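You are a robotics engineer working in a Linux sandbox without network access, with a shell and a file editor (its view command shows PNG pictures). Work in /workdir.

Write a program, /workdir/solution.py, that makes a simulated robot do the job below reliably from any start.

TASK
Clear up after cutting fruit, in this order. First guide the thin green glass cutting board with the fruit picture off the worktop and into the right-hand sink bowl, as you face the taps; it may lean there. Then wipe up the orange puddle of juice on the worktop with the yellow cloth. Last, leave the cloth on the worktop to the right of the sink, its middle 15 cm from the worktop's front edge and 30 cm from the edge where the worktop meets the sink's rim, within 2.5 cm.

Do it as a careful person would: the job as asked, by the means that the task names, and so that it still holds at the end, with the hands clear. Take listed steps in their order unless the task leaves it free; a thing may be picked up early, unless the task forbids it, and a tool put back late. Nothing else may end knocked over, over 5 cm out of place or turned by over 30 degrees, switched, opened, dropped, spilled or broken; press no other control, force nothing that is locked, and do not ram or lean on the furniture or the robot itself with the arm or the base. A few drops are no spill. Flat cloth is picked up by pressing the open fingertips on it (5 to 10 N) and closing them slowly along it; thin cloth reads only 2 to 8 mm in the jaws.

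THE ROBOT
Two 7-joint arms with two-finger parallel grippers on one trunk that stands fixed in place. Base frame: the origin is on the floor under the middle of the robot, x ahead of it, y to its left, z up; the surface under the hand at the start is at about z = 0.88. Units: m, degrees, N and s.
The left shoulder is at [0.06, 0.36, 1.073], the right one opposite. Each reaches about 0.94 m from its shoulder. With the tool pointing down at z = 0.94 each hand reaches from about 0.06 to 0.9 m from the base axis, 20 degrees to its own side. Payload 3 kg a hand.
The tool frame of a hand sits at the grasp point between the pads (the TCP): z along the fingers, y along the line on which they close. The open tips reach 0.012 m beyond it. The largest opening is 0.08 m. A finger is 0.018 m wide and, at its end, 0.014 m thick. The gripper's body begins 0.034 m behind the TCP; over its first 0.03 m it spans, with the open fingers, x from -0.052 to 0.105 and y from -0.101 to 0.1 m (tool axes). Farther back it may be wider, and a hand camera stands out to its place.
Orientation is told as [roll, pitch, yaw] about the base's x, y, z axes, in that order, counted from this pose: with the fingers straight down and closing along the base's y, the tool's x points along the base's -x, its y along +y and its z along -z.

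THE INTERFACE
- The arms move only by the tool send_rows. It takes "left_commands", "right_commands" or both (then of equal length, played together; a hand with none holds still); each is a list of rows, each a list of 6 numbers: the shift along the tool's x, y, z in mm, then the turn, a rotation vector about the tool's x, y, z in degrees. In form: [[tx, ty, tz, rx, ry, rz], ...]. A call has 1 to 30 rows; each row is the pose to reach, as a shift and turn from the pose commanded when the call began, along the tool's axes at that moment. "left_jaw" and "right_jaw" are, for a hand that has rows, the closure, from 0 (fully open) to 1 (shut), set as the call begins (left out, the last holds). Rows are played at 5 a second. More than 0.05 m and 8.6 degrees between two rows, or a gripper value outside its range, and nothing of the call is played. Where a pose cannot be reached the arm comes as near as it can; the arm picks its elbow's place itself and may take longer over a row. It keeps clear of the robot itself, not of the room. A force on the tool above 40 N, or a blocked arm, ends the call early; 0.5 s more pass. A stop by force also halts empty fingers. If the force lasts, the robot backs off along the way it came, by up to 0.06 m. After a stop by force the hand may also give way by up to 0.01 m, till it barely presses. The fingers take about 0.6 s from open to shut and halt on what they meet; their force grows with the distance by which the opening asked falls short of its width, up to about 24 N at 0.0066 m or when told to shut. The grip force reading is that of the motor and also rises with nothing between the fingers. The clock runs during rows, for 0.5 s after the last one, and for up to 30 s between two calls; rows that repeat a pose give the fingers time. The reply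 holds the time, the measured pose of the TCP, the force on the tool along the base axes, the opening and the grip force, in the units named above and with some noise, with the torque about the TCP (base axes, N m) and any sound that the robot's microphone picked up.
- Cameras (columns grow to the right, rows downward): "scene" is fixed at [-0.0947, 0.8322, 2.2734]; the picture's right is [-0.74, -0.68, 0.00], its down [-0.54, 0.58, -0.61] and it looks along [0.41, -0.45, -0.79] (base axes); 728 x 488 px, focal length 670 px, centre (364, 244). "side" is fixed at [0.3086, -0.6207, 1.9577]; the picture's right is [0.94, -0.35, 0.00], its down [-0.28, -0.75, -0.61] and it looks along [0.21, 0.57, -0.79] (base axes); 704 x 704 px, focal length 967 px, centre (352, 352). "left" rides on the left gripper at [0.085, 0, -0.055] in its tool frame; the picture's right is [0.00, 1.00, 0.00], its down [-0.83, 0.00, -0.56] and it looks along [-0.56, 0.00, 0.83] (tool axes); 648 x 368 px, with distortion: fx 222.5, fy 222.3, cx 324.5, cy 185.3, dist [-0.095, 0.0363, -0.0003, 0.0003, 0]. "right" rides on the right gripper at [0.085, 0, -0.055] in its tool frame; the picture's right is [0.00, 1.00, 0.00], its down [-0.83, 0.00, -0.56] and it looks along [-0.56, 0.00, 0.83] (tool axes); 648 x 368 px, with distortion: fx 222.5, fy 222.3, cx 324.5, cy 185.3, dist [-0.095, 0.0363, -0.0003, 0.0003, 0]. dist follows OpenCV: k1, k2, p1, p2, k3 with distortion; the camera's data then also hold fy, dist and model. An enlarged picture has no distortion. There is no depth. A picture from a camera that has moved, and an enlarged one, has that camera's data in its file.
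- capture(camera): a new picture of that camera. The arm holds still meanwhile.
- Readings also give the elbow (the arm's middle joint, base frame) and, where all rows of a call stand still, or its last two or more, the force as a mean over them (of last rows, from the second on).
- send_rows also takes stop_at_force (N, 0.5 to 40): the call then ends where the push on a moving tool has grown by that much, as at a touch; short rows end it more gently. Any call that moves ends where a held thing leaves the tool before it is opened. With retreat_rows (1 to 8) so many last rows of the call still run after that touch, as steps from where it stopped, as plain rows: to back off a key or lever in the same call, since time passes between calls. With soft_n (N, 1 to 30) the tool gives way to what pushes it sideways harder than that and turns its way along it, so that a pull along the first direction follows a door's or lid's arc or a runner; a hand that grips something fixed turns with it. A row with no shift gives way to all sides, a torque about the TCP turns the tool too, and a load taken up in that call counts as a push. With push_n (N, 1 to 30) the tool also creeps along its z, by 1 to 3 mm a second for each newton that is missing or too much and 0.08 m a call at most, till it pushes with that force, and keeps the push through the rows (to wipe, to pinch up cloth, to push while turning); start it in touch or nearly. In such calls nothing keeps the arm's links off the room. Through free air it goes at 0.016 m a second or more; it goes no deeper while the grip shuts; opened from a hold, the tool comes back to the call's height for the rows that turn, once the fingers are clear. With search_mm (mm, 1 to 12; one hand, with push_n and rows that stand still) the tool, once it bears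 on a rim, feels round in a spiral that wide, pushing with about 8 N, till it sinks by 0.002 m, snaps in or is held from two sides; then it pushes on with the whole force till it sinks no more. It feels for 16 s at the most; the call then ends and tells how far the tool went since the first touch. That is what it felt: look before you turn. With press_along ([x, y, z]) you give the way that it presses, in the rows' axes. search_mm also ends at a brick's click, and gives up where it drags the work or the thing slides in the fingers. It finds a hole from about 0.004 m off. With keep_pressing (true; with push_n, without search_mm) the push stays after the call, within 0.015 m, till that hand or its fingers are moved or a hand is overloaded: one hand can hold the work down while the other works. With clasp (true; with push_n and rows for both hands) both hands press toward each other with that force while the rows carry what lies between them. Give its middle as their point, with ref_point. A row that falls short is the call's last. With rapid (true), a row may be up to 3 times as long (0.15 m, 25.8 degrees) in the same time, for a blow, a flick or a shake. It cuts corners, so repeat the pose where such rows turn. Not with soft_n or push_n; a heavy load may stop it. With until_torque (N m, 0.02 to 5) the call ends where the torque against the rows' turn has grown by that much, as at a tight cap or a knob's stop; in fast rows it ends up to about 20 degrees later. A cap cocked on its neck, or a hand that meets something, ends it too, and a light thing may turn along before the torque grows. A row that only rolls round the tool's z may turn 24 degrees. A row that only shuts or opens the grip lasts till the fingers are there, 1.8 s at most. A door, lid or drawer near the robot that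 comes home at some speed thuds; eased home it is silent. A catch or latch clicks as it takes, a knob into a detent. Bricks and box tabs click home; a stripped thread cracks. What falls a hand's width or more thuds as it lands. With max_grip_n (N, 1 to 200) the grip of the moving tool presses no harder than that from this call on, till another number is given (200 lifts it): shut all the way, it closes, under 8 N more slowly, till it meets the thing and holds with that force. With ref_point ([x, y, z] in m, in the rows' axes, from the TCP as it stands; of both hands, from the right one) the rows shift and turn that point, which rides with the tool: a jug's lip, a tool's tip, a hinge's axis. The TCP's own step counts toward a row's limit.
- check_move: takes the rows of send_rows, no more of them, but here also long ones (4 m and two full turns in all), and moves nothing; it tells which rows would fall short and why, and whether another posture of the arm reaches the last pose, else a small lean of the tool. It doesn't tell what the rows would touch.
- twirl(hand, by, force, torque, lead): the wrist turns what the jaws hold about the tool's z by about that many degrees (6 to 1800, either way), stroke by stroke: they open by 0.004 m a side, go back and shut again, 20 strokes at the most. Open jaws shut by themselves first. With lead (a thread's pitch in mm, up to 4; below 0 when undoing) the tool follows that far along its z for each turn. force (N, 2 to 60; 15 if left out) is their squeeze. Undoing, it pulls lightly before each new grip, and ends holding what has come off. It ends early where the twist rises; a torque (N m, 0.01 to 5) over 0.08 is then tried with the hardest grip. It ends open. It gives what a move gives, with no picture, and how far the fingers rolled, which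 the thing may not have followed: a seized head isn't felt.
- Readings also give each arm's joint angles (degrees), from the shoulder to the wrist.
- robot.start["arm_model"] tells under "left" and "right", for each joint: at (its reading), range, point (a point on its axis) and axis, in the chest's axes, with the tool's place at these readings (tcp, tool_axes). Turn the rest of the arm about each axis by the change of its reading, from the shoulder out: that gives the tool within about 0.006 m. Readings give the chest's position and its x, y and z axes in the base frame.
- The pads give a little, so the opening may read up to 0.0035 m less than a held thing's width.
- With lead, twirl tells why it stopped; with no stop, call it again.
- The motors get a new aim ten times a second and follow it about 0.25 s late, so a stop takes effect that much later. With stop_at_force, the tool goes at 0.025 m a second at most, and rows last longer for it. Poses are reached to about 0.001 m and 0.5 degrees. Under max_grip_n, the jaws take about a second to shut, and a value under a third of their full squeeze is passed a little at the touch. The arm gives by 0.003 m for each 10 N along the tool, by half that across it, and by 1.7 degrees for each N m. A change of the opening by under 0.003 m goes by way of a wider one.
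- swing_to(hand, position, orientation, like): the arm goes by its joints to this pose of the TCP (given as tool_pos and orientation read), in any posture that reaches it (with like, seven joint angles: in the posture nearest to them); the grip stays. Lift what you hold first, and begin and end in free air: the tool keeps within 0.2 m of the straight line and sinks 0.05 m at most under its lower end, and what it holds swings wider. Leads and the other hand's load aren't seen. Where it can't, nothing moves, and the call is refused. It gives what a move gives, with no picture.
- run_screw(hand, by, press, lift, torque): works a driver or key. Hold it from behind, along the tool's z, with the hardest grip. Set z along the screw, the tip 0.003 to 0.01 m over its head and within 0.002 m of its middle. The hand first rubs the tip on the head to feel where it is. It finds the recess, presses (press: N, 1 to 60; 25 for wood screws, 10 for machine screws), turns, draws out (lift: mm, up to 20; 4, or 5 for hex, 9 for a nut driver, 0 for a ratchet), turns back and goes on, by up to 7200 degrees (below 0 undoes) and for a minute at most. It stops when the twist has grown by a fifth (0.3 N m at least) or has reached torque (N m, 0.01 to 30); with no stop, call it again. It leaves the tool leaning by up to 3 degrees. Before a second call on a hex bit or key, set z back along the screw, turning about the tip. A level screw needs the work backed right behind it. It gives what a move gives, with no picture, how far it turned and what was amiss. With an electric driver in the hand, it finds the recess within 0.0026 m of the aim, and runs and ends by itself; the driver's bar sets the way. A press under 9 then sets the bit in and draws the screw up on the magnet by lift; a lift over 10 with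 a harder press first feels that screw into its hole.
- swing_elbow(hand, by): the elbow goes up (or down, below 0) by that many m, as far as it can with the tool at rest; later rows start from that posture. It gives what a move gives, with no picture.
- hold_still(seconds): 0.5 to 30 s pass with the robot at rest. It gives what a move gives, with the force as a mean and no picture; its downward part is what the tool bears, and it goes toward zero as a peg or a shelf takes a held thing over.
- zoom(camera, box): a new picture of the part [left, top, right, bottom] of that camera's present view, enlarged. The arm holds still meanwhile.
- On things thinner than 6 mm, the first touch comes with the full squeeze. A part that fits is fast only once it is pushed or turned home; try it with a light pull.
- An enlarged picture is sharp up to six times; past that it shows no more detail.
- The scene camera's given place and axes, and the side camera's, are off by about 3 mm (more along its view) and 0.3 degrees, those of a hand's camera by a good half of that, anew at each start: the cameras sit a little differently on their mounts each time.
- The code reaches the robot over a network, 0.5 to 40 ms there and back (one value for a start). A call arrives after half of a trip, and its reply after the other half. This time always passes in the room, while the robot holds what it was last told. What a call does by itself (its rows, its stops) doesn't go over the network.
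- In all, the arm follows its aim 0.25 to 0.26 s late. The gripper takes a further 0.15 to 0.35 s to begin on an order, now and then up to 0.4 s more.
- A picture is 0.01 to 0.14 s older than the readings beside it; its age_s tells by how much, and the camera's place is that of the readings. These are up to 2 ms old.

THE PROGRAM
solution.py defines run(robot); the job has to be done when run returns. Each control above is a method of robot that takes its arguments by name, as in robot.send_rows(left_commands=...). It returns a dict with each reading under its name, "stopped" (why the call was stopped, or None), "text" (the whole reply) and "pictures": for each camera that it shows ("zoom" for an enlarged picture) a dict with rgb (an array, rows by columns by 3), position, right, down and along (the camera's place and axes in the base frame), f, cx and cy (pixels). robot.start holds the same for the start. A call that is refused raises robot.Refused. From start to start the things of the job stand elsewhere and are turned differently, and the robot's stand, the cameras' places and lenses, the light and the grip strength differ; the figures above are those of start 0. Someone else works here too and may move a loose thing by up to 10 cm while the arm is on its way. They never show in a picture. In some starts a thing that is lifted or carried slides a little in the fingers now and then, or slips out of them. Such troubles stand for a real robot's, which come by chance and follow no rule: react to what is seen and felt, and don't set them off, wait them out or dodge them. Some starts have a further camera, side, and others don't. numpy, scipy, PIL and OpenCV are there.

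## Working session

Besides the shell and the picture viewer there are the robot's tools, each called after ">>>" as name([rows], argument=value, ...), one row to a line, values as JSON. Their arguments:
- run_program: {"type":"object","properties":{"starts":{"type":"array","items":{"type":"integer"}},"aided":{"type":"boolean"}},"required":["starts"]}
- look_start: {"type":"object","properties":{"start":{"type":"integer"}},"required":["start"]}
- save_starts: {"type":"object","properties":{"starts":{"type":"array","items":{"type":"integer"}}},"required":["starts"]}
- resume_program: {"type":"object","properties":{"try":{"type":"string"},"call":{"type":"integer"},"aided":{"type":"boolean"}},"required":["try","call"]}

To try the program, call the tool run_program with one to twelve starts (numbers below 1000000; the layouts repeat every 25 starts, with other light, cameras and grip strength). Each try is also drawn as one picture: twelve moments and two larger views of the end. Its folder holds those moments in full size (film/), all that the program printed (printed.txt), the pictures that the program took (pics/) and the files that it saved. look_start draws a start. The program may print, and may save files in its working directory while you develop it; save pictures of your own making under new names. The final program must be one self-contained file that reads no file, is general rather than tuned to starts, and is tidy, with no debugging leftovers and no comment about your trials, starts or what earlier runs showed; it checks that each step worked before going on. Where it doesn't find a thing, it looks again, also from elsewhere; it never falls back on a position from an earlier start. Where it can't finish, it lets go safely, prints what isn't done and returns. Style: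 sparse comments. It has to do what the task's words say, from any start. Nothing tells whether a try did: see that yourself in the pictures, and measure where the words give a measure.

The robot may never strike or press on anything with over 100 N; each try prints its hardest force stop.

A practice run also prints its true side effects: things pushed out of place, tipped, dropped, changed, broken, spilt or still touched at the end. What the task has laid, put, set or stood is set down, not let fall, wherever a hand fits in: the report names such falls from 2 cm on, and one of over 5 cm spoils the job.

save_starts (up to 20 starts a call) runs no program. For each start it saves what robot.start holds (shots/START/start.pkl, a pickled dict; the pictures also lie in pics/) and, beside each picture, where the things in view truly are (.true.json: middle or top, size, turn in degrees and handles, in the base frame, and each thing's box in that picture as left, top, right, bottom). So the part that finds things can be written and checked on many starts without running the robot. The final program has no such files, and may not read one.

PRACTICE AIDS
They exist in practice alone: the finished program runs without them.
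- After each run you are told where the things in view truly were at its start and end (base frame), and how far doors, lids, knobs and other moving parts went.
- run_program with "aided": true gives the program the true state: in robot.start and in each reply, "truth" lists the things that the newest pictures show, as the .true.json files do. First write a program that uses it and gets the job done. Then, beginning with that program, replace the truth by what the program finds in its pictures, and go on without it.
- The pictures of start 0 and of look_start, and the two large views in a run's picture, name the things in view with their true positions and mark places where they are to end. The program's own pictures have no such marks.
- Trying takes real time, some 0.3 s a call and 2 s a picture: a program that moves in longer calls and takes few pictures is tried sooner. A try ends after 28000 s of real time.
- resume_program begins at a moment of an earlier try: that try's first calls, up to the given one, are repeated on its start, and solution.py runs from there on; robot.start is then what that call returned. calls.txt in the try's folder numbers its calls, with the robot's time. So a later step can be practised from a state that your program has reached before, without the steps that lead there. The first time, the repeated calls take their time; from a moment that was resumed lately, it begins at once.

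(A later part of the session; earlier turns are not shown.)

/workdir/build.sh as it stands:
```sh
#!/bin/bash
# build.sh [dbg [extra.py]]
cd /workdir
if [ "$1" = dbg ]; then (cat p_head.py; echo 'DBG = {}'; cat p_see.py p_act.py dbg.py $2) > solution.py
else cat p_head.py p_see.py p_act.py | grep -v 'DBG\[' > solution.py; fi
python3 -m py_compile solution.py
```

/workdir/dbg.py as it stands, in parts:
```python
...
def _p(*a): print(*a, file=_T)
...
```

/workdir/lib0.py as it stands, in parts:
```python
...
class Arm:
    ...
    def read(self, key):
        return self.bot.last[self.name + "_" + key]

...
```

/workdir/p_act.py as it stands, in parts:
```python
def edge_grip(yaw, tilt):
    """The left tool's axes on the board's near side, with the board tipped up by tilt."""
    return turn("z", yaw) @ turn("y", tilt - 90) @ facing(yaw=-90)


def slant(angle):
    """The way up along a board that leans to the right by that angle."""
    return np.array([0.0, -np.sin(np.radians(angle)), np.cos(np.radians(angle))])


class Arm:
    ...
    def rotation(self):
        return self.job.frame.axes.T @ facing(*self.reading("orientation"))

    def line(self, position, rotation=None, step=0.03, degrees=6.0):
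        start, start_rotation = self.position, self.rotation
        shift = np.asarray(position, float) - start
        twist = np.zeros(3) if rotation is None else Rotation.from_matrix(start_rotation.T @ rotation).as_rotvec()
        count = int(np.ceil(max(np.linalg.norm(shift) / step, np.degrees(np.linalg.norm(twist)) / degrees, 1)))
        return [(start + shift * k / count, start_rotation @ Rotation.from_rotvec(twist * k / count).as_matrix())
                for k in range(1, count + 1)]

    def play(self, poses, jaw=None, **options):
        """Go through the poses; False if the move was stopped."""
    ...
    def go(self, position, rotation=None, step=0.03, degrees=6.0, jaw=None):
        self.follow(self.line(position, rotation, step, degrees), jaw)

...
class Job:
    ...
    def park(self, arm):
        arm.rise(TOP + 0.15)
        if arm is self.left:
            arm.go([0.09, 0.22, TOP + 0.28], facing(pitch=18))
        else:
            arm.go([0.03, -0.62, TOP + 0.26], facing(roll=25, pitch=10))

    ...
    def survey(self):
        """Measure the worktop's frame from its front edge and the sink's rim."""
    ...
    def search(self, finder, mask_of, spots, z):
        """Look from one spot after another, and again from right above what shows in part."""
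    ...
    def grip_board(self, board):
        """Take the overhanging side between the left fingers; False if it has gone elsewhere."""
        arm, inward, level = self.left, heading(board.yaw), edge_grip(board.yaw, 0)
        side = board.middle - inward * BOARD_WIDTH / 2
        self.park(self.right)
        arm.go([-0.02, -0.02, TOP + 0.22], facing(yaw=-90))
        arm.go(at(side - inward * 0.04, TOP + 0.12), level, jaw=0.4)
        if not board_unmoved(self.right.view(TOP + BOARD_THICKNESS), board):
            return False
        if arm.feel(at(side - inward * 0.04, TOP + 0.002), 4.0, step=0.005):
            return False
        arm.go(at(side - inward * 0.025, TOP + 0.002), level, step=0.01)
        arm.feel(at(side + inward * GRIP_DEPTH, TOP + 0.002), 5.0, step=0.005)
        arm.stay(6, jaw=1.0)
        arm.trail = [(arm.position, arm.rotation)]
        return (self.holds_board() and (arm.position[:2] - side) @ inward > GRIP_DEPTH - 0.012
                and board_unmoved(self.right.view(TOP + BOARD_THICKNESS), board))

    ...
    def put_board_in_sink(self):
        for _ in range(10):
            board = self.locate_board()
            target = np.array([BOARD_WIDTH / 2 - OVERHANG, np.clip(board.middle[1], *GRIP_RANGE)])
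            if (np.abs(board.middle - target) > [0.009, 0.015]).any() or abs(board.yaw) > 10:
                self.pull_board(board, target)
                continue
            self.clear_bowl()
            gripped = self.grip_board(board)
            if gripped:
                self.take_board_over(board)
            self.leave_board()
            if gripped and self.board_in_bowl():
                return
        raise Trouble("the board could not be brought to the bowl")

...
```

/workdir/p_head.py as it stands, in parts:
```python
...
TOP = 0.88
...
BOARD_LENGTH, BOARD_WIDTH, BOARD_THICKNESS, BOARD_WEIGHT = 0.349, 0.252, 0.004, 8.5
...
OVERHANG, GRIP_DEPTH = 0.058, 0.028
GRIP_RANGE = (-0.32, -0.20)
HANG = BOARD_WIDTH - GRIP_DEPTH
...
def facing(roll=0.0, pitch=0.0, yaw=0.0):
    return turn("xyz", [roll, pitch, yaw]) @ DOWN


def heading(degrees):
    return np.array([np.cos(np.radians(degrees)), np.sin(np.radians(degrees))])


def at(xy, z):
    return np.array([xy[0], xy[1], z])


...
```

View /workdir/runs/024_start3/film.png

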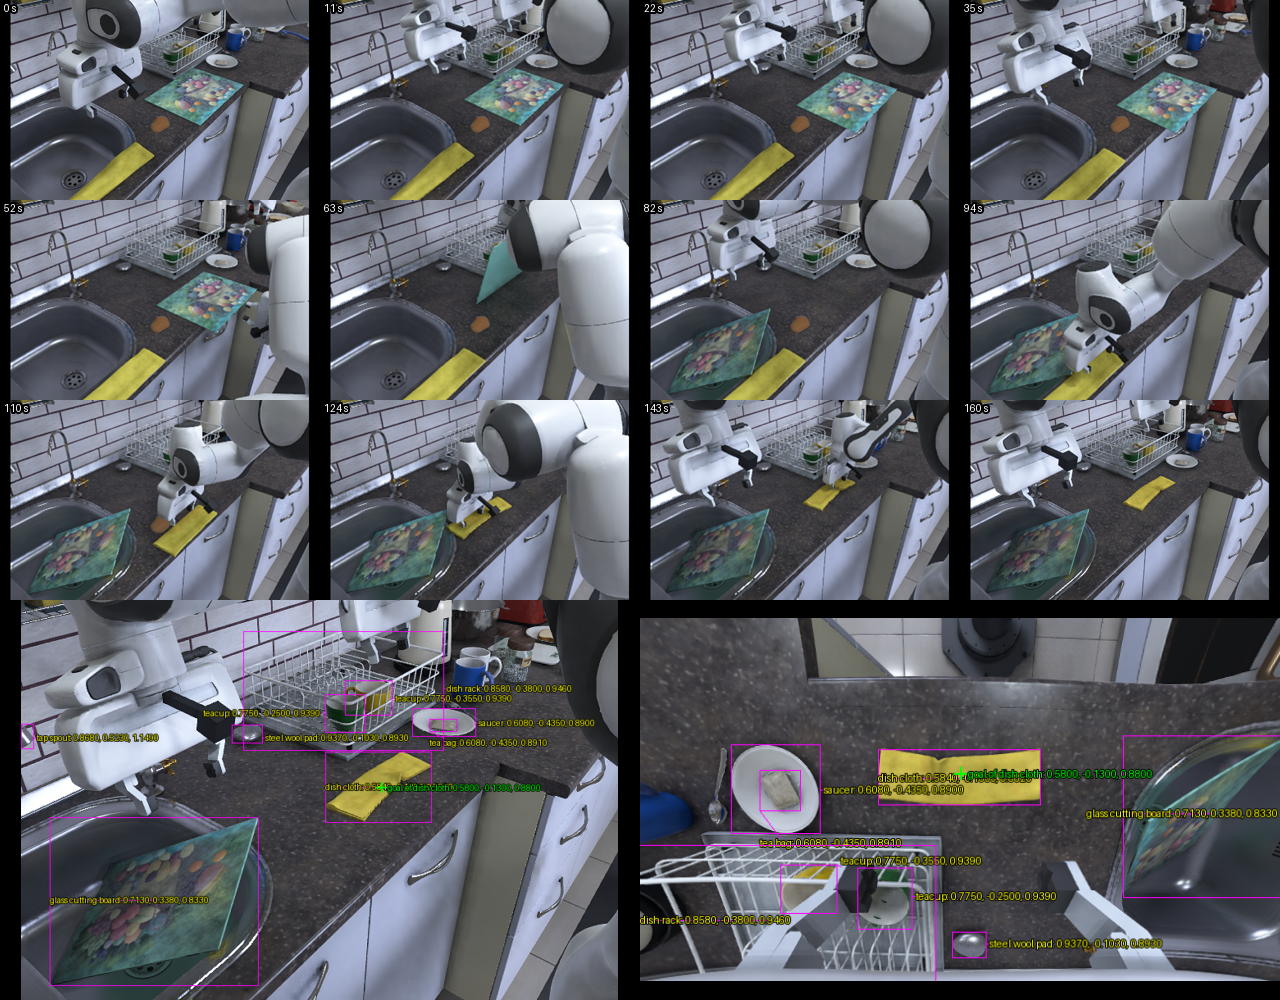

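```bash
cd /workdir; grep -A48 "=== STAGED" runs/024_start4/trace.txt | cut -c1-250 | head -56
```

```text
=== STAGED slip
43 64 l h<stand_board_up<take_board_over [-0.0108, -0.3139, 0.9625] [69.0, 0.0, -90.1] [0.1, -0.4, -5.5] [0.03, 0.16, -0.05] 0.0041 22.1 
44 66 l stay<h<stand_board_up [-0.0107, -0.3139, 0.9619] [69.0, 0.0, -90.1] [-1.5, -0.6, -5.3] [0.01, -0.05, 0.0] 0.009 2.0 
45 67 l h<go<h [-0.0537, -0.3153, 0.978] [68.9, -0.0, -90.2] [0.0, -0.5, -5.2] [0.01, 0.05, -0.03] 0.0091 2.5 
46 68 l stay<h<stand_board_up [-0.0536, -0.3153, 0.9778] [68.3, 0.1, -90.2] [-0.1, -0.0, -1.0] [-0.03, 0.46, -0.01] 0.0047 21.5 
=== END STAGED
47 72 l h<retrace<take_board_over [-0.0255, -0.3155, 0.8837] [90.0, 0.0, -90.3] [0.2, 0.2, 0.3] [0.09, 0.3, -0.02] 0.0042 21.5 
48 75 l stay<let_go<leave_board [-0.0252, -0.3153, 0.884] [90.7, -0.1, -90.3] [0.0, -0.9, 0.1] [-0.01, -0.01, 0.0] 0.08 0.1 
49 76 l let_go<leave_board<put_board_in_sink [-0.0827, -0.3145, 0.8839] [90.6, -0.1, -90.3] [-0.5, -0.5, 0.5] [-0.02, 0.01, 0.02] 0.08 0.1 
50 78 l rise<let_go<leave_board [-0.083, -0.3138, 1.032] [90.6, 0.0, -90.4] [0.4, 0.2, 0.3] [-0.01, -0.03, 0.02] 0.08 0.0  left hand out of reach, approached as far as the arm can: row 6 (row 6: the arm would meet the other arm; short by 0.009 m and 
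51 82 l h<go<leave_board [-0.0208, -0.0214, 1.0993] [-0.1, -0.4, -90.2] [0.1, 0.0, 0.4] [0.05, 0.01, 0.01] 0.08 0.2 
52 86 l h<go<park [0.091, 0.2197, 1.1609] [0.3, 18.2, 0.5] [-0.5, -0.5, -0.3] [0.03, 0.01, -0.01] 0.08 0.1 
53 87 l h<go<hover [0.1493, 0.1828, 1.1607] [0.0, 17.8, -0.1] [-0.1, -0.3, 0.7] [-0.03, 0.0, 0.01] 0.08 0.0 
54 pic left look_at<board_in_bowl<put_board_in_sink
     green_in_bowl False {'inbowl': np.float64(0.0)}
55 88 l h<go<hover [0.09, 0.2587, 1.16] [-0.1, 17.8, -0.1] [0.1, 0.5, 0.3] [-0.04, -0.04, -0.03] 0.08 0.1 
56 pic left look_at<board_in_bowl<put_board_in_sink
     green_in_bowl False {'inbowl': np.float64(0.0)}
57 91 r h<go<hover [0.1106, -0.3175, 1.1584] [0.1, 18.3, -0.2] [-0.2, -0.1, -0.1] [-0.04, -0.01, 0.01] 0.0799 0.1 
58 pic right look_at<search<locate_board
     find_board ([0.0764, -0.3151], -0.2, np.float64(0.346), np.float64(0.25)) {'board': (array([0.8 , 1.01, 1.01, 1.01]), np.float64(0.992))}
59 93 l h<go<hover [0.0793, 0.2012, 1.1593] [0.1, 17.8, -0.1] [0.3, 0.2, -0.4] [0.0, 0.02, 0.05] 0.08 0.0 
60 pic left look_at<search<locate_cloth
     find_cloth ([0.039, 0.1985], 2.1, 0.278, 0.087) 
61 95 r h<go<park [0.0349, -0.6209, 1.1422] [25.0, 9.8, 0.2] [-0.0, 0.2, 1.8] [-0.04, 0.0, 0.0] 0.0799 0.0 
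62 99 l h<go<grip_board [-0.0216, -0.0213, 1.1006] [-0.3, 0.1, -90.1] [-0.6, 0.4, 0.8] [0.05, -0.01, -0.01] 0.08 0.0 
63 103 l h<go<grip_board [-0.0897, -0.3145, 0.9982] [89.8, 0.0, -89.9] [0.9, 0.5, -0.4] [0.02, 0.01, 0.01] 0.0481 0.1 
64 pic right grip_board<put_board_in_sink
     board_unmoved True 
65 108 l feel<grip_board<put_board_in_sink [-0.0887, -0.3153, 0.8833] [89.8, 0.1, -89.9] [-1.4, 0.2, 0.5] [0.02, 0.01, 0.04] 0.0481 0.2 
66 110 l h<go<grip_board [-0.0755, -0.3139, 0.8823] [90.1, -0.2, -90.4] [-0.5, -0.1, 1.0] [-0.02, 0.0, -0.01] 0.0481 0.0 
67 112 l feel<grip_board<put_board_in_sink [-0.0207, -0.316, 0.882] [90.1, -0.2, -90.4] [-0.6, 0.4, 0.3] [0.04, 0.04, 0.03] 0.0481 0.1 
68 114 l stay<grip_board<put_board_in_sink [-0.0208, -0.3161, 0.8821] [90.1, -0.2, -90.4] [-0.9, -1.2, -0.5] [-0.01, -0.04, 0.01] 0.0 15.3 
69 117 l stay<let_go<leave_board [-0.0208, -0.3161, 0.8821] [90.1, -0.2, -90.4] [-0.2, -0.0, -0.1] [-0.02, 0.02, -0.01] 0.08 0.1 
70 118 l let_go<leave_board<put_board_in_sink [-0.0807, -0.3151, 0.8789] [90.1, -0.2, -90.5] [0.7, 0.3, -0.1] [0.03, -0.04, 0.0] 0.08 0.1 
71 120 l rise<let_go<leave_board [-0.0843, -0.3157, 1.0287] [90.0, -0.2, -90.5] [0.3, 0.8, 0.1] [0.0, 0.06, -0.01] 0.08 0.0  left hand out of reach, approached as far as the arm can: row 6 (row 6: the arm would meet the other arm; short by 0.015 m an
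72 124 l h<go<leave_board [-0.0146, -0.0193, 1.099] [0.2, -0.1, -90.0] [0.1, -0.4, -0.1] [0.02, -0.02, -0.01] 0.08 0.0 
73 128 l h<go<park [0.0877, 0.2177, 1.1614] [0.2, 18.2, 0.1] [-0.1, 0.4, 0.3] [0.04, 0.0, 0.03] 0.08 0.0 
74 130 r h<go<hover [0.1137, -0.3129, 1.1587] [0.0, 17.9, -0.1] [-0.9, -1.0, -0.4] [0.02, 0.02, 0.05] 0.0799 0.2 
75 pic right look_at<search<locate_board
     find_board ([0.1228, -0.2729], -0.3, np.float64(0.347), np.float64(0.251)) {'board': (array([1., 1., 1., 1.]), np.float64(0.995))}
76 132 l h<go<hover [0.1209, 0.1019, 1.1619] [0.1, 17.9, 0.0] [0.6, -0.6, -0.3] [0.01, -0.03, -0.01] 0.08 0.0 
77 134 r h<go<press [0.1525, -0.2726, 0.9608] [-0.1, 0.2, -0.4] [0.3, 0.5, -0.7] [-0.01, 0.0, -0.01] 0.0799 0.1 
78 135 r h<go<press [0.1546, -0.2695, 0.9206] [0.0, -0.2, -0.4] [0.6, 0.0, -0.3] [-0.01, -0.03, -0.02] 0.0799 0.0 
79 137 r feel<press<pull_board [0.1525, -0.2716, 0.8963] [-0.0, -0.3, -0.4] [0.4, -1.1, -0.4] [0.03, 0.04, -0.02] 0.0799 0.0 STOP
80 138 r stay<press<pull_board [0.1525, -0.2716, 0.8962] [-0.0, -0.3, -0.4] [-3.5, -0.9, 11.1] [0.01, 0.14, 0.0] 0.0799 0.2 
81 pic left pull_board<put_board_in_sink
     board_unmoved True 
82 140 r slide<pull_board<put_board_in_sink [0.1012, -0.2716, 0.8962] [-0.0, -0.4, 0.0] [3.5, 0.4, 7.8] [-0.15, 0.01, 0.05] 0.0799 0.0 
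```

```bash
cd /workdir; for r in 020_start0 022_start0 020_start1; do echo "== $r"; sed -n '/=== STAGED/,$p' runs/$r/trace.txt | grep "slide\|_drag\|find_board\|stay<press" | grep -v "go<\|rise<\|feel<" | head -14 | cut -c1-300; done; grep -n "force" runs/022_start0/calls.txt | head -5 | cut -c1-300
```

```text
== 020_start0
14 16 r stay<press<_drag [0.1371, -0.3113, 0.8962] [0.0, 0.0, 0.1] [-5.2, -2.6, 14.1] [-0.08, 0.11, 0.01] 0.0801 0.0 
15 17 r _drag<<lambda><h [0.1371, -0.3096, 0.8962] [-0.0, -0.1, 0.4] [0.5, -0.8, 1.0] [0.04, -0.01, 0.04] 0.0797 0.1 STOP stopped in row 2 (right hand): the force on the tool passed its limit at 40 N (the readings are from after the stop); the commande
21 25 r stay<press<pull_board [0.1625, -0.3134, 0.896] [0.0, 0.0, -0.1] [-5.4, 0.1, 9.8] [-0.15, 0.07, -0.04] 0.0799 0.1 
23 28 r slide<pull_board<h [0.1011, -0.3149, 0.8962] [-0.0, -0.2, 0.0] [3.5, 0.2, 9.2] [-0.12, 0.02, 0.16] 0.0801 0.1 
     find_board ([0.0848, -0.3157], -1.9, np.float64(0.344), np.float64(0.248)) {'board': (array([1.  , 1.  , 1.  , 1.02]), np.float64(0.985))}
31 38 r stay<press<pull_board [0.1141, -0.3171, 0.8963] [0.0, 0.0, -1.9] [-1.0, 0.2, 9.4] [-0.2, 0.09, 0.03] 0.0797 0.0 
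33 39 r slide<pull_board<h [0.0997, -0.3157, 0.8962] [0.0, 0.0, -0.1] [3.3, 1.7, 10.4] [-0.44, 0.0, 0.07] 0.0797 0.0 
     find_board ([0.0721, -0.3146], -1.1, np.float64(0.344), np.float64(0.248)) {'board': (array([0.84, 1.  , 0.99, 1.01]), np.float64(0.985))}
42 50 l stay<press<hold_cloth [0.0847, 0.1945, 0.8968] [0.1, -0.2, 0.2] [-1.4, -0.0, 7.3] [-0.04, 0.03, 0.0] 0.08 0.0 
44 52 l slide<move_cloth<clear_bowl [0.0341, 0.1952, 0.8946] [0.1, -0.3, 0.2] [0.7, -0.2, 5.3] [-0.01, 0.04, -0.03] 0.08 0.0 
93 146 l stay<press<hold_cloth [0.0373, 0.1286, 0.8946] [-0.2, -0.4, -2.1] [0.1, -0.6, 7.1] [-0.14, 0.02, 0.03] 0.0799 0.0 
95 153 l slide<move_cloth<wipe [0.0331, -0.1619, 0.8945] [-0.2, 0.1, -0.5] [-0.9, 1.0, 7.6] [-0.14, 0.03, 0.01] 0.0798 0.0 
96 154 l slide<move_cloth<wipe [0.0344, -0.1713, 0.8945] [-0.1, -0.1, 0.5] [-0.5, -0.0, 8.4] [-0.26, 0.0, -0.01] 0.0798 0.0 
103 164 l stay<press<hold_cloth [0.0328, -0.0646, 0.8942] [0.1, -0.1, 0.2] [-0.7, 0.9, 8.5] [-0.11, 0.02, 0.01] 0.0799 0.0 
== 022_start0
14 17 r stay<press<_drag [0.1367, -0.42, 0.8961] [0.0, -0.3, -0.2] [-4.1, -0.6, 10.8] [0.03, 0.14, 0.02] 0.08 0.0 
15 19 r _drag<_skew<h [0.078, -0.4013, 0.8962] [0.0, -0.5, -14.9] [5.1, -2.4, 10.1] [-0.09, 0.01, 0.03] 0.08 0.0 
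21 28 r stay<press<_drag [0.1001, -0.2984, 0.8961] [0.0, 0.0, -15.1] [-3.5, -2.5, 10.7] [-0.1, 0.1, -0.01] 0.0801 0.1 
22 29 r _drag<_skew<h [0.1016, -0.2738, 0.8963] [0.0, 0.1, -17.4] [-0.5, -0.0, 0.1] [-0.01, 0.01, 0.02] 0.0801 0.1 STOP stopped in row 5 (right hand): the force on the tool passed its limit at 40 N (the readings are from after the stop); the commande
28 38 r stay<press<pull_board [0.1638, -0.3132, 0.8961] [-0.0, -0.3, 0.2] [-3.8, -2.0, 10.8] [-0.1, 0.15, -0.01] 0.08 0.0 
     find_board ([0.1037, -0.2858], -8.2, np.float64(0.343), np.float64(0.248)) {'board': (array([0.84, 1.  , 0.99, 1.  ]), np.float64(0.984))}
37 49 r stay<press<pull_board [0.1404, -0.2486, 0.896] [-0.0, -0.3, -8.1] [-0.3, 0.2, 8.7] [-0.08, 0.09, -0.03] 0.0801 0.1 
39 51 r slide<pull_board<h [0.0992, -0.2451, 0.896] [0.0, -0.1, 0.3] [3.9, 0.8, 8.9] [-0.3, 0.02, 0.12] 0.08 0.0 
     find_board ([0.0723, -0.2847], -5.9, np.float64(0.344), np.float64(0.248)) {'board': (array([0.86, 1.  , 0.98, 1.  ]), np.float64(0.985))}
48 62 l stay<press<hold_cloth [0.0847, 0.1962, 0.8969] [0.1, -0.2, 0.2] [-0.6, 0.2, 7.3] [-0.07, 0.05, -0.02] 0.08 0.0 
50 64 l slide<move_cloth<clear_bowl [0.0338, 0.1973, 0.8944] [-0.1, 0.0, 0.2] [1.3, 1.1, 4.3] [0.09, 0.0, 0.0] 0.08 0.1 
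99 159 l stay<press<hold_cloth [0.0405, 0.132, 0.8942] [-0.2, -0.2, 0.0] [-2.1, -0.4, 6.7] [-0.11, -0.01, -0.02] 0.0801 0.1 
101 166 l slide<move_cloth<wipe [0.0345, -0.1607, 0.8945] [-0.1, 0.0, 0.2] [0.5, 1.4, 7.2] [-0.21, 0.02, -0.03] 0.08 0.1 
102 166 l slide<move_cloth<wipe [0.0343, -0.1724, 0.8946] [-0.1, 0.2, -0.2] [-0.0, 1.1, 7.2] [-0.21, -0.03, 0.04] 0.0801 0.1 
== 020_start1
35 42 r stay<press<_drag [0.0708, -0.3102, 0.8962] [0.0, -0.1, 0.0] [-2.9, 0.5, 12.0] [-0.02, 0.15, 0.01] 0.0794 0.1 
36 44 r _drag<<lambda><h [0.0852, -0.3438, 0.8961] [0.0, 0.0, -12.2] [-3.3, 3.3, 14.8] [-0.16, 0.21, -0.01] 0.0795 0.1 
     find_board ([0.0821, -0.3318], -3.0, np.float64(0.343), np.float64(0.248)) {'board': (array([1.  , 1.01, 1.  , 1.02]), np.float64(0.984))}
53 80 r stay<press<pull_board [0.1137, -0.333, 0.8962] [0.0, -0.1, -3.1] [-2.1, -3.6, 11.1] [-0.04, 0.1, -0.03] 0.0798 0.1 
55 81 r slide<pull_board<put_board_in_sink [0.1004, -0.3201, 0.8963] [0.0, -0.4, -0.1] [4.2, -2.7, 11.2] [-0.03, 0.05, 0.1] 0.0797 0.1 
     find_board ([0.0741, -0.3258], -2.6, np.float64(0.343), np.float64(0.248)) {'board': (array([0.91, 1.01, 1.  , 1.  ]), np.float64(0.983))}
106 177 l stay<press<hold_cloth [0.0385, 0.1309, 0.8946] [-0.3, -0.1, -1.7] [-0.7, 0.7, 7.3] [0.02, 0.06, 0.01] 0.0802 0.1 
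108 184 l slide<move_cloth<wipe [0.0346, -0.1606, 0.8944] [-0.2, 0.0, 0.1] [0.5, 1.7, 8.9] [-0.07, 0.03, 0.03] 0.0798 0.1 
109 184 l slide<move_cloth<wipe [0.0341, -0.1716, 0.8945] [-0.1, 0.2, 0.2] [-0.2, 2.3, 6.3] [-0.17, 0.02, 0.02] 0.0797 0.1 
116 194 l stay<press<hold_cloth [0.0349, -0.0602, 0.8941] [-0.1, 0.1, 0.3] [-1.2, -0.1, 8.7] [0.23, 0.03, 0.01] 0.0798 0.1 
118 197 l slide<wipe<wipe_up [0.1734, -0.0625, 0.8941] [0.0, 0.3, 0.0] [-4.4, 1.1, 7.4] [0.1, 0.06, 0.01] 0.0798 0.1 
119 200 l slide<wipe<wipe_up [0.0725, -0.0613, 0.8942] [0.0, -0.5, -0.2] [3.4, 0.2, 8.9] [0.07, -0.04, -0.05] 0.0798 0.0 
120 203 l slide<wipe<wipe_up [0.1709, -0.0621, 0.8942] [0.0, 0.0, 0.0] [-3.7, 0.3, 8.8] [0.04, 0.1, -0.01] 0.0798 0.1 
121 204 l slide<wipe<wipe_up [0.153, -0.0613, 0.8943] [0.0, -0.3, 0.0] [3.3, 0.2, 6.4] [0.02, -0.04, -0.04] 0.0798 0.2 
```

```bash
cd /workdir; cat > x2.py <<'E'
def run(robot):
    j = Job(robot); j.survey(); j.park(j.right); arm = j.left
    for y in (-0.32, -0.335, -0.35, -0.365):
        for yaw in (-10, 0, 10):
            inward = heading(yaw); side = np.array([0.068 - 0.009, y]) - inward * BOARD_WIDTH / 2
            arm.go([-0.02, -0.02, TOP + 0.22], facing(yaw=-90))
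            out = []
            def step(p, r):
                ok = arm.play(arm.line(p, r), 0.4)
                out.append('%.0f/%.0f%s' % (1000 * np.linalg.norm(arm.position - p), np.degrees(Rotation.from_matrix(arm.rotation.T @ r).magnitude()), '' if ok else 'STOP'))
            step(at(side - inward * 0.04, TOP + 0.12), edge_grip(yaw, 0))
            step(at(side - inward * 0.04, TOP + 0.002), edge_grip(yaw, 0))
            grip = side + inward * GRIP_DEPTH
            step(at(grip, TOP + 0.002), edge_grip(yaw, 0))
            for a in np.radians([15, 30, 45, 60, 75]):
                step(at(grip + inward * HANG * (1 - np.cos(a)), TOP + 0.002 + HANG * np.sin(a)), edge_grip(yaw, np.degrees(a)))
            print(y, yaw, *out)
E
./build.sh dbg x2.py
```

```text
(no output)
```

>>> run_program(starts=[5])

```text
start 5: the program ran to its end; ended at 193 s after 118 calls; force stops 0; side effects: none; picture: runs/025_start5/film.png
truly, at the start (base frame, m): glass cutting board middle [0.565, -0.191, 0.882], turned -90.0 degrees; right sink bowl top [0.732, 0.346, 0.727], turned -90.0 degrees; dish cloth middle [0.513, 0.321, 0.882]; sink side worktop top [0.6, -0.17, 0.88], turned -90.0 degrees; teacup middle [0.775, -0.3, 0.939], turned -20.0 degrees; tap spout middle [0.868, 0.473, 1.149], turned to 0.0 degrees (shut 0.0, open -100.0); teacup middle [0.775, -0.405, 0.939], turned 25.0 degrees; tea bag middle [0.608, -0.485, 0.891]; saucer middle [0.608, -0.485, 0.89], turned -90.0 degrees; tap lever middle [0.876, 0.439, 0.995], turned to -0.0 degrees (shut 0.0, open 25.0); tap heat dial middle [0.894, 0.473, 0.976], turned to 0.0 degrees (shut -40.0, open 40.0); dish rack middle [0.858, -0.43, 0.946], turned -90.0 degrees; green bottle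 lid middle [0.745, 0.697, 0.996], turned -90.0 degrees; wire basket middle [0.982, 0.302, 1.345], turned -90.0 degrees; drip tray middle [0.858, -0.43, 0.886], turned -90.0 degrees; sponge middle [0.962, 0.194, 1.262]
truly, at the end (base frame, m): glass cutting board middle [0.565, -0.191, 0.882], turned -90.0 degrees; right sink bowl top [0.732, 0.346, 0.727], turned -90.0 degrees; dish cloth middle [0.513, 0.321, 0.882]; sink side worktop top [0.6, -0.17, 0.88], turned -90.0 degrees; teacup middle [0.775, -0.3, 0.939], turned -20.0 degrees; tea bag middle [0.608, -0.485, 0.891]; saucer middle [0.608, -0.485, 0.89], turned -90.0 degrees; teaspoon middle [0.605, -0.595, 0.887], turned -18.0 degrees; teacup middle [0.775, -0.405, 0.939], turned 25.0 degrees; mug middle [0.635, -0.695, 0.927], turned 170.0 degrees; dish rack middle [0.858, -0.43, 0.946], turned -90.0 degrees; mug middle [0.665, -0.795, 0.927], turned -155.0 degrees; drip tray middle [0.858, -0.43, 0.886], turned -90.0 degrees; steel wool pad middle [0.937, -0.153, 0.893]
truly, parts that move: tap spout turns from 0 (shut) to -100 (open) degrees: 0 at the start, 0 to 0 on the way, 0 at the end; tap lever turns from 0 (shut) to 25 (open) degrees: -0 at the start, -0 to -0 on the way, -0 at the end; tap heat dial turns from -40 (shut) to 40 (open) degrees: 0 at the start, 0 to 0 on the way, 0 at the end; right burner knob turns from 0 (shut) to 180 (open) degrees: 0 at the start, 0 to 0 on the way, 0 at the end; filter tap handle turns from 0 (shut) to 90 (open) degrees: 0 at the start, 0 to 0 on the way, 0 at the end; pan cupboard door turns from 0 (shut) to 95 (open) degrees: 0 at the start, 0 to 0 on the way, 0 at the end
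-0.32 -10 2/1 3/0 1/0 1/0 1/0 1/0 3/0 2/0
-0.32 0 6/0 4/0 4/0 2/0 3/0 3/0 2/0 1/0
-0.32 10 86/22 165/22 165/22 121/7 104/9 3/0 2/0 2/0
-0.335 -10 4/0 5/0 4/0 2/1 2/0 2/0 3/0 2/0
-0.335 0 43/12 5/0 1/0 1/0 1/0 2/0 3/1 2/1
-0.335 10 96/24 171/24 170/24 127/9 107/7 3/0 2/0 3/0
-0.35 -10 4/0 3/0 3/0 2/0 1/0 2/0 4/0 2/0
-0.35 0 62/16 145/16 153/16 110/1 101/14 4/1 2/0 3/0
-0.35 10 105/25 177/25 175/25 131/10 113/6 3/0 2/0 4/0
-0.365 -10 5/0 2/0 2/0 3/0 1/0 1/0 2/0 5/1
-0.365 0 75/18 154/18 160/18 119/3 109/12 4/0 2/0 2/0
-0.365 10 115/26 186/26 182/26 140/11 120/5 3/0 3/0 3/0
```

```bash
cd /workdir; for r in runs/01[6-9]* runs/024*; do [ -f $r/trace.txt ] && awk '/find_board \(/{b=$0} /go<grip_board/{if(!n++)print b}' $r/trace.txt | sed 's/np.float.*//; s/ *find_board//' | tr '\n' ' '; done; echo
python3 - <<'E'
h=open('p_head.py').read()
h=h.replace('GRIP_RANGE = (-0.32, -0.20)','GRIP_RIGHTMOST, GRIP_LEFTMOST = -0.315, -0.20')
open('p_head.py','w').write(h)
a=open('p_act.py').read()
a=a.replace('''def slant(angle):''','''def grip_place(board):
    """Where the board has to lie to be gripped: overhanging, and with the left wrist clear of the right shoulder."""
    rightmost = GRIP_RIGHTMOST + 0.006 * np.clip(board.yaw, 0, 10)
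    return np.array([BOARD_WIDTH / 2 - OVERHANG, np.clip(board.middle[1], rightmost, GRIP_LEFTMOST)])


def slant(angle):''')
a=a.replace('''            target = np.array([BOARD_WIDTH / 2 - OVERHANG, np.clip(board.middle[1], *GRIP_RANGE)])
            if (np.abs(board.middle - target) > [0.009, 0.015]).any() or abs(board.yaw) > 10:''','''            target = grip_place(board)
            if (np.abs(board.middle - target) > [0.009, 0.012]).any() or abs(board.yaw) > 10:''')
a=a.replace('''        arm.go(at(side - inward * 0.04, TOP + 0.12), level, jaw=0.4)
''','''        arm.go(at(side - inward * 0.04 + [0.0, 0.04], TOP + 0.12), level, jaw=0.4)
''')
open('p_act.py','w').write(a)
x=open('x2.py').read()
x=x.replace('''    for y in (-0.32, -0.335, -0.35, -0.365):
        for yaw in (-10, 0, 10):''','''    for y, yaw in ((-0.327, 0), (-0.327, -10), (-0.309, 3), (-0.291, 6), (-0.267, 10), (-0.188, 10), (-0.188, -10), (-0.188, 0), (-0.337, 0), (-0.277, 10)):
        if 1:''').replace('step(at(side - inward * 0.04, TOP + 0.12)','step(at(side - inward * 0.04 + [0, 0.04], TOP + 0.12)')
open('x2.py','w').write(x)
E
./build.sh dbg x2.py
```

```text
 ([0.0755, -0.3124], 0.1,   ([0.0714, -0.3139], -0.1,   ([0.0698, -0.312], -1.0,   ([0.0686, -0.3115], -0.3,   ([0.0756, -0.3071], -1.9,   ([0.0702, -0.3101], 0.1,   ([0.0761, -0.3094], 0.4,   ([0.0705, -0.3131], -0.3,   ([0.0706, -0.3151], 0.2,   ([0.0709, -0.3131], 0.1,   ([0.069, -0.3112], -0.4,   ([0.0694, -0.3172], 0.4,   ([0.0709, -0.3094], 0.0,   ([0.0694, -0.3162], -0.5,   ([0.0744, -0.3126], -0.2,   ([0.0689, -0.3138], -1.4,   ([0.0716, -0.3083], 0.1,   ([0.0717, -0.312], 0.1,   ([0.0719, -0.3127], -0.0,   ([0.0709, -0.3043], -0.9,   ([0.0713, -0.3168], 0.1,   ([0.0718, -0.3067], -0.3,   ([0.0696, -0.3097], 0.1,   ([0.0672, -0.3154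], 0.1,   ([0.0712, -0.3108], 0.0,   ([0.0716, -0.3118], -0.6,   ([0.0704, -0.3095], -0.0,   ([0.0703, -0.3176], 0.0,   ([0.0702, -0.3121], 0.1,   ([0.0714, -0.314], -0.3,   ([0.0696, -0.3149], -0.3,   ([0.0698, -0.3045], -0.4,   ([0.0695, -0.3114], -0.5,   ([0.071, -0.315], -0.2,  
```

>>> run_program(starts=[5])

```text
start 5: the program crashed; ended at 118 s after 74 calls; force stops 0; side effects: none; picture: runs/026_start5/film.png
truly, at the start (base frame, m): glass cutting board middle [0.565, -0.191, 0.882], turned -90.0 degrees; right sink bowl top [0.732, 0.346, 0.727], turned -90.0 degrees; dish cloth middle [0.513, 0.321, 0.882]; sink side worktop top [0.6, -0.17, 0.88], turned -90.0 degrees; teacup middle [0.775, -0.3, 0.939], turned -20.0 degrees; tap spout middle [0.868, 0.473, 1.149], turned to 0.0 degrees (shut 0.0, open -100.0); teacup middle [0.775, -0.405, 0.939], turned 25.0 degrees; tea bag middle [0.608, -0.485, 0.891]; saucer middle [0.608, -0.485, 0.89], turned -90.0 degrees; tap lever middle [0.876, 0.439, 0.995], turned to -0.0 degrees (shut 0.0, open 25.0); tap heat dial middle [0.894, 0.473, 0.976], turned to 0.0 degrees (shut -40.0, open 40.0); dish rack middle [0.858, -0.43, 0.946], turned -90.0 degrees; green bottle lid middle [0.745, 0.697, 0.996], turned -90.0 degrees; wire basket middle [0.982, 0.302, 1.345], turned -90.0 degrees; drip tray middle [0.858, -0.43, 0.886], turned -90.0 degrees; sponge middle [0.962, 0.194, 1.262]
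truly, at the end (base frame, m): glass cutting board middle [0.565, -0.191, 0.882], turned -90.0 degrees; right sink bowl top [0.732, 0.346, 0.727], turned -90.0 degrees; dish cloth middle [0.513, 0.321, 0.882]; sink side worktop top [0.6, -0.17, 0.88], turned -90.0 degrees; tea bag middle [0.608, -0.485, 0.891]; saucer middle [0.608, -0.485, 0.89], turned -90.0 degrees; teaspoon middle [0.605, -0.595, 0.887], turned -18.0 degrees; mug middle [0.635, -0.695, 0.927], turned 170.0 degrees; teacup middle [0.775, -0.405, 0.939], turned 25.0 degrees; teacup middle [0.775, -0.3, 0.939], turned -20.0 degrees; mug middle [0.665, -0.795, 0.927], turned -155.0 degrees; pan cupboard door middle [0.463, -0.187, 0.475], turned to 0.0 degrees (shut 0.0, open 95.0)
truly, parts that move: tap spout turns from 0 (shut) to -100 (open) degrees: 0 at the start, 0 to 0 on the way, 0 at the end; tap lever turns from 0 (shut) to 25 (open) degrees: -0 at the start, -0 to -0 on the way, -0 at the end; tap heat dial turns from -40 (shut) to 40 (open) degrees: 0 at the start, 0 to 0 on the way, 0 at the end; right burner knob turns from 0 (shut) to 180 (open) degrees: 0 at the start, 0 to 0 on the way, 0 at the end; filter tap handle turns from 0 (shut) to 90 (open) degrees: 0 at the start, 0 to 0 on the way, 0 at the end; pan cupboard door turns from 0 (shut) to 95 (open) degrees: 0 at the start, 0 to 0 on the way, 0 at the end
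-0.327 0 2/0 4/0 2/0 1/0 1/0 1/0 2/0 2/0
-0.327 -10 3/0 3/0 3/0 1/0 3/0 3/0 3/0 2/0
-0.309 3 1/0 2/0 2/0 2/0 2/0 3/0 2/0 1/0
-0.291 6 3/0 4/0 5/1 3/0 2/0 2/0 2/0 2/0
-0.267 10 5/0 4/0 1/0 1/1 2/0 2/0 3/0 1/0
-0.188 10 2/0 66/0 93/0 77/15 110/30 164/45 222/60 279/75
-0.188 -10 1/0 2/1 27/0 68/15 126/30 183/45 239/60 290/75
Traceback (most recent call last):
  File "solution.py", line 796, in run
    arm.go([-0.02, -0.02, TOP + 0.22], facing(yaw=-90))
    ~~~~~~^^^^^^^^^^^^^^^^^^^^^^^^^^^^^^^^^^^^^^^^^^^^^
  File "solution.py", line 367, in go
    self.follow(self.line(position, rotation, step, degrees), jaw)
    ~~~~~~~~~~~^^^^^^^^^^^^^^^^^^^^^^^^^^^^^^^^^^^^^^^^^^^^^^^^^^^
  File "solution.py", line 364, in follow
    raise Trouble(f"the {self.side} arm fell short of its aim")
<run_path>.Trouble: the left arm fell short of its aim
```

```bash
cd /workdir; tail -22 runs/026_start5/trace.txt | cut -c1-330; tail -8 runs/026_start5/calls.txt | cut -c1-400; cat kin.py | head -50
```

```text
53 90 l step [0.0262, -0.2709, 1.041] [45.1, -0.1, -79.8] [0.3, 0.7, -0.3] [-0.01, -0.03, -0.03] 0.048 0.1 
54 92 l step [0.0737, -0.2673, 1.0775] [29.8, 0.0, -80.1] [0.1, -0.5, -0.4] [-0.01, -0.03, 0.02] 0.048 0.1 
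55 93 l step [0.1257, -0.2548, 1.0996] [14.8, 0.1, -79.8] [0.6, 0.2, 0.7] [-0.01, -0.02, 0.03] 0.048 0.1 
56 95 l go [-0.0186, -0.0181, 1.0975] [0.6, 0.0, -90.0] [-0.3, -0.1, -0.5] [-0.02, -0.01, 0.02] 0.048 0.0 
57 99 l step [-0.1041, -0.1785, 1.0005] [90.2, -0.0, -80.0] [0.8, -0.1, 0.2] [0.03, 0.0, 0.0] 0.048 0.1 
58 100 l step [-0.1058, -0.1943, 0.9438] [90.0, 0.1, -80.0] [-0.3, -0.3, -0.2] [-0.02, 0.0, 0.01] 0.048 0.1  left hand out of reach, approached as far as the arm can: row 3 (row 3: the arm would meet the robot's body; short by 0.016 m and 
59 101 l step [-0.1058, -0.1943, 0.9441] [90.0, 0.1, -80.1] [-0.1, 0.5, 0.1] [-0.03, -0.01, -0.01] 0.048 0.1  left hand out of reach, approached as far as the arm can: row 1 (row 1: the arm would meet the robot's body; short by 0.023 m and 
60 101 l step [-0.1059, -0.1943, 0.9441] [90.0, 0.1, -80.1] [0.6, 1.1, 0.1] [-0.03, 0.0, 0.0] 0.048 0.0  left hand out of reach, approached as far as the arm can: row 1 (row 1: the arm would meet the robot's body; short by 0.025 m and 
61 102 l step [-0.1059, -0.1943, 0.9441] [90.0, 0.1, -80.1] [-0.0, 0.1, 0.2] [-0.01, -0.01, -0.04] 0.048 0.0  left hand out of reach, approached as far as the arm can: row 1 (row 1: the arm would meet the robot's body; short by 0.018 m and 
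62 103 l step [-0.1058, -0.1943, 0.9441] [90.0, 0.1, -80.1] [-0.5, -0.6, -0.3] [0.04, -0.02, 0.01] 0.048 0.1  left hand out of reach, approached as far as the arm can: row 1 (row 1: the arm would meet the robot's body; short by 0.021 m and 
63 103 l step [-0.1059, -0.1943, 0.9441] [90.0, 0.1, -80.1] [0.8, -0.3, 0.0] [0.0, 0.0, 0.02] 0.048 0.1  left hand out of reach, approached as far as the arm can: row 1 (row 1: the arm would meet the robot's body; short by 0.02 m and 5
64 104 l step [-0.1059, -0.1943, 0.9441] [90.0, 0.1, -80.1] [-0.4, -0.2, -0.1] [-0.03, 0.02, -0.01] 0.048 0.0  left hand out of reach, approached as far as the arm can: row 1 (row 1: the arm would meet the robot's body; short by 0.021 m and 
65 108 l go [-0.02, -0.0182, 1.0986] [-0.4, 0.0, -90.0] [-0.5, -0.4, 1.4] [0.01, 0.02, 0.01] 0.048 0.0 
66 112 l step [-0.104, -0.1196, 1.0006] [90.2, -0.2, -99.9] [0.8, -0.7, 0.1] [0.01, 0.01, 0.03] 0.048 0.0 
67 113 l step [-0.104, -0.1605, 0.8839] [90.3, 0.4, -99.9] [0.7, -0.4, 1.2] [-0.01, 0.03, 0.0] 0.048 0.0 
68 114 l step [-0.0642, -0.1653, 0.8822] [89.8, 0.0, -100.0] [0.8, -0.6, -0.3] [0.01, 0.0, 0.02] 0.048 0.2  left hand out of reach, approached as far as the arm can: row 2 (row 2: the arm would meet the robot's body; short by 0.004 m and 
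69 115 l step [-0.0642, -0.1654, 0.8822] [89.8, 0.1, -100.0] [-0.4, 0.1, 0.6] [-0.01, -0.01, 0.0] 0.048 0.0  left hand out of reach, approached as far as the arm can: row 1 (row 1: the arm would meet the robot's body; short by 0.023 m and 
70 115 l step [-0.0642, -0.1654, 0.8822] [89.8, 0.1, -100.0] [0.1, 0.6, 0.5] [0.01, 0.03, 0.01] 0.048 0.1  left hand out of reach, approached as far as the arm can: row 1 (row 1: the arm would meet the robot's body; short by 0.025 m and 
71 116 l step [-0.0642, -0.1654, 0.8822] [89.8, 0.0, -100.0] [-0.2, -0.0, -0.6] [-0.03, 0.02, 0.0] 0.048 0.0  left hand out of reach, approached as far as the arm can: row 1 (row 1: the arm would meet the robot's body; short by 0.023 m and 
72 117 l step [-0.0642, -0.1654, 0.8822] [89.8, 0.0, -100.0] [0.1, -0.2, 0.0] [0.01, -0.01, 0.02] 0.048 0.0  left hand out of reach, approached as far as the arm can: row 1 (row 1: the arm would meet the robot's body; short by 0.025 m and 
73 118 l step [-0.0642, -0.1654, 0.8822] [89.8, 0.0, -100.0] [-0.3, -0.1, 0.2] [0.01, -0.02, 0.01] 0.048 0.1  left hand out of reach, approached as far as the arm can: row 1 (row 1: the arm would meet the robot's body; short by 0.022 m and 
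74 118 l go [-0.0642, -0.1656, 0.883] [89.8, 0.1, -100.0] [0.4, 0.6, -0.6] [0.05, 0.03, -0.01] 0.048 0.0  left hand out of reach, approached as far as the arm can: row 1 (row 1: the arm would meet the robot's body; short by 0.014 m and 
67 113.1 s send_rows
68 114.0 s send_rows
69 114.7 s send_rows
70 115.4 s send_rows
71 116.1 s send_rows
72 116.8 s send_rows
73 117.5 s send_rows
74 118.2 s send_rows
import numpy as np,pickle
from scipy.spatial.transform import Rotation as Rot
from scipy.optimize import least_squares
from lib0 import pose_rot,turn,rpy_of
st=pickle.load(open('shots/0/start.pkl','rb'))
def fk(hand,q,full=False):
    m=st['arm_model'][hand]; R=np.eye(3); t=np.array([0,0,1.073]); pts=[]
    for a,p,ax,qq in zip(m['at'],m['point'],m['axis'],q):
        p=np.array(p); ax=np.array(ax)/np.linalg.norm(ax); Q=turn(ax,qq-a)
        pts.append(R@p+t)
        t=t+R@(p-Q@p); R=R@Q
    P=R@np.array(m['tcp'])+t; T=R@np.array(m['tool_axes']).T
    return (P,T,pts) if full else (P,T)
def ik(hand,p,R,q0,w=1e-4,margin=3):
    rg=np.array(st['arm_model'][hand]['range']); lo,hi=rg[:,0]+margin,rg[:,1]-margin
    q0=np.clip(q0,lo+.1,hi-.1)
    def f(q):
        P,T=fk(hand,q); return np.r_[P-p,0.3*Rot.from_matrix(T@R.T).as_rotvec(),w*(q-q0)*0.1]
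    s=least_squares(f,q0,bounds=(lo,hi),max_nfev=60)
    return s.x,np.linalg.norm(s.fun[:6])
def sols(hand,p,R,n=25,seed=0):
    rg=np.array(st['arm_model'][hand]['range']); rs=np.random.RandomState(seed); out=[]
    for i in range(n):
        q,e=ik(hand,np.array(p),R,rs.uniform(rg[:,0],rg[:,1])*0.8)
        if e<0.002:
            mg=np.min(np.minimum(q-rg[:,0],rg[:,1]-q)); out.append((mg,q))
    return sorted(out,key=lambda a:-a[0])
```

View /workdir/runs/026_start5/film.png

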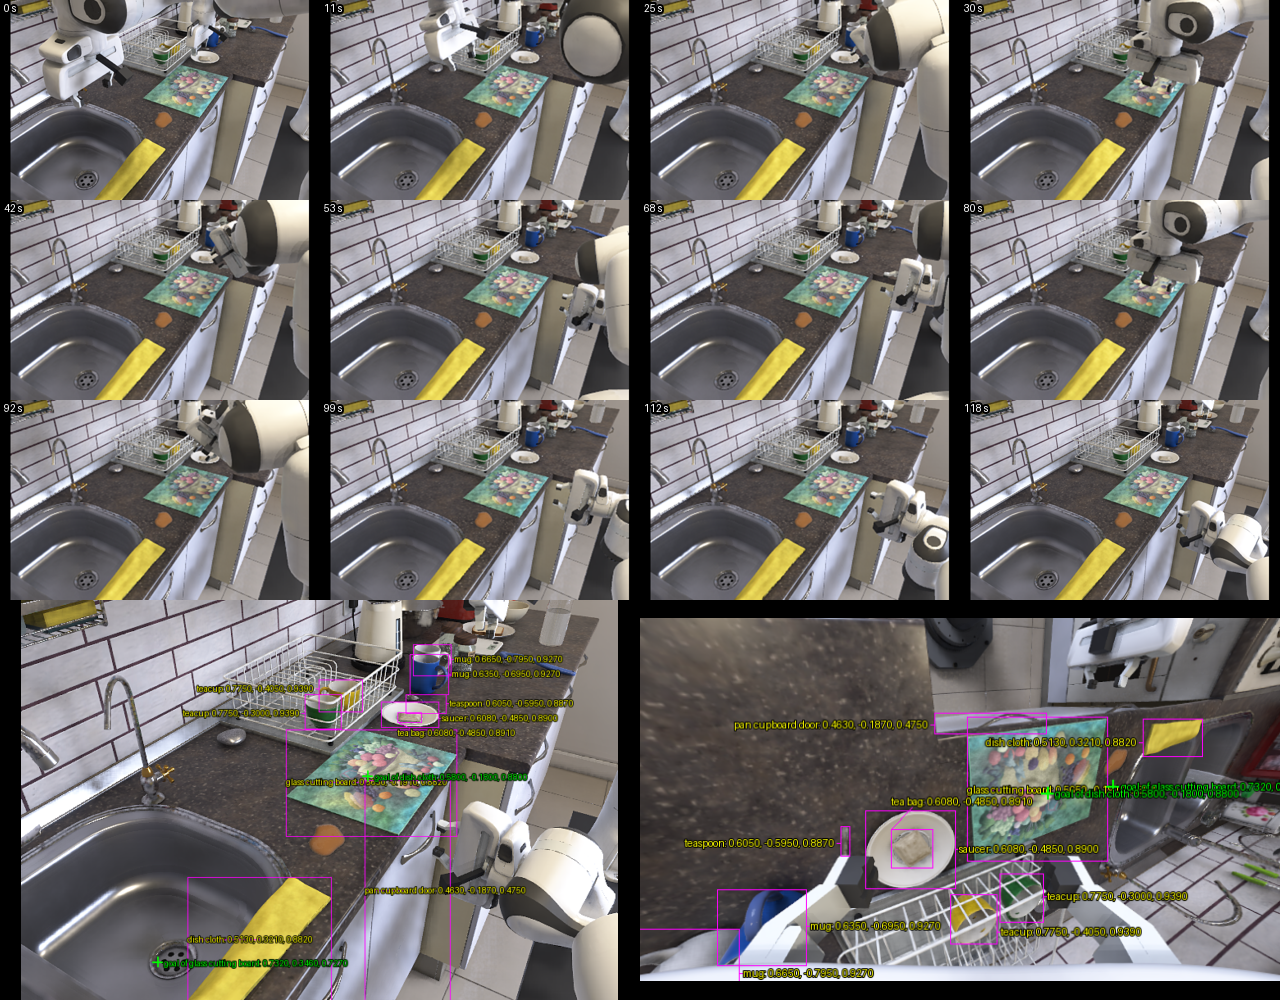

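```bash
cd /workdir; cat > x2.py <<'E'
def run(robot):
    j = Job(robot); j.survey(); j.park(j.right); arm = j.left
    arm.go([-0.02, -0.02, TOP + 0.22], facing(yaw=-90), jaw=0.4)
    first = True
    for y in (-0.345, -0.33, -0.31, -0.29, -0.27, -0.25, -0.23, -0.21, -0.19):
        out = []
        for yaw in (-10, -5, 0, 5, 10):
            inward = heading(yaw); side = np.array([0.068 - 0.009, y]) - inward * BOARD_WIDTH / 2
            grip = side + inward * GRIP_DEPTH
            poses = [(at(side - inward * 0.04 + [0, 0.04], TOP + 0.12), edge_grip(yaw, 0)), (at(side - inward * 0.04, TOP + 0.002), edge_grip(yaw, 0)), (at(grip, TOP + 0.002), edge_grip(yaw, 0))]
            poses += [(at(grip + inward * HANG * (1 - np.cos(a)), TOP + 0.002 + HANG * np.sin(a)), edge_grip(yaw, np.degrees(a))) for a in np.radians([10, 20, 30, 45, 60, 75])]
            o, A = arm.position, arm.rotation
            rows = [np.r_[A.T @ (p - o) * 1000, Rotation.from_matrix(A.T @ r).as_rotvec(degrees=True)].tolist() for p, r in poses]
            r = robot.check_move(left_commands=rows)
            if first: print(list(r)); first = False
            t = r['text']; _p(y, yaw, t)
            import re
            m = re.search(r'rows? (\d+)', t)
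            out.append(('body' if 'body' in t else 'arm' if 'other arm' in t else 'x') + m[1] if 'short' in t and m else 'ok')
        print(y, *out)
E
./build.sh dbg x2.py
```

```text
(no output)
```

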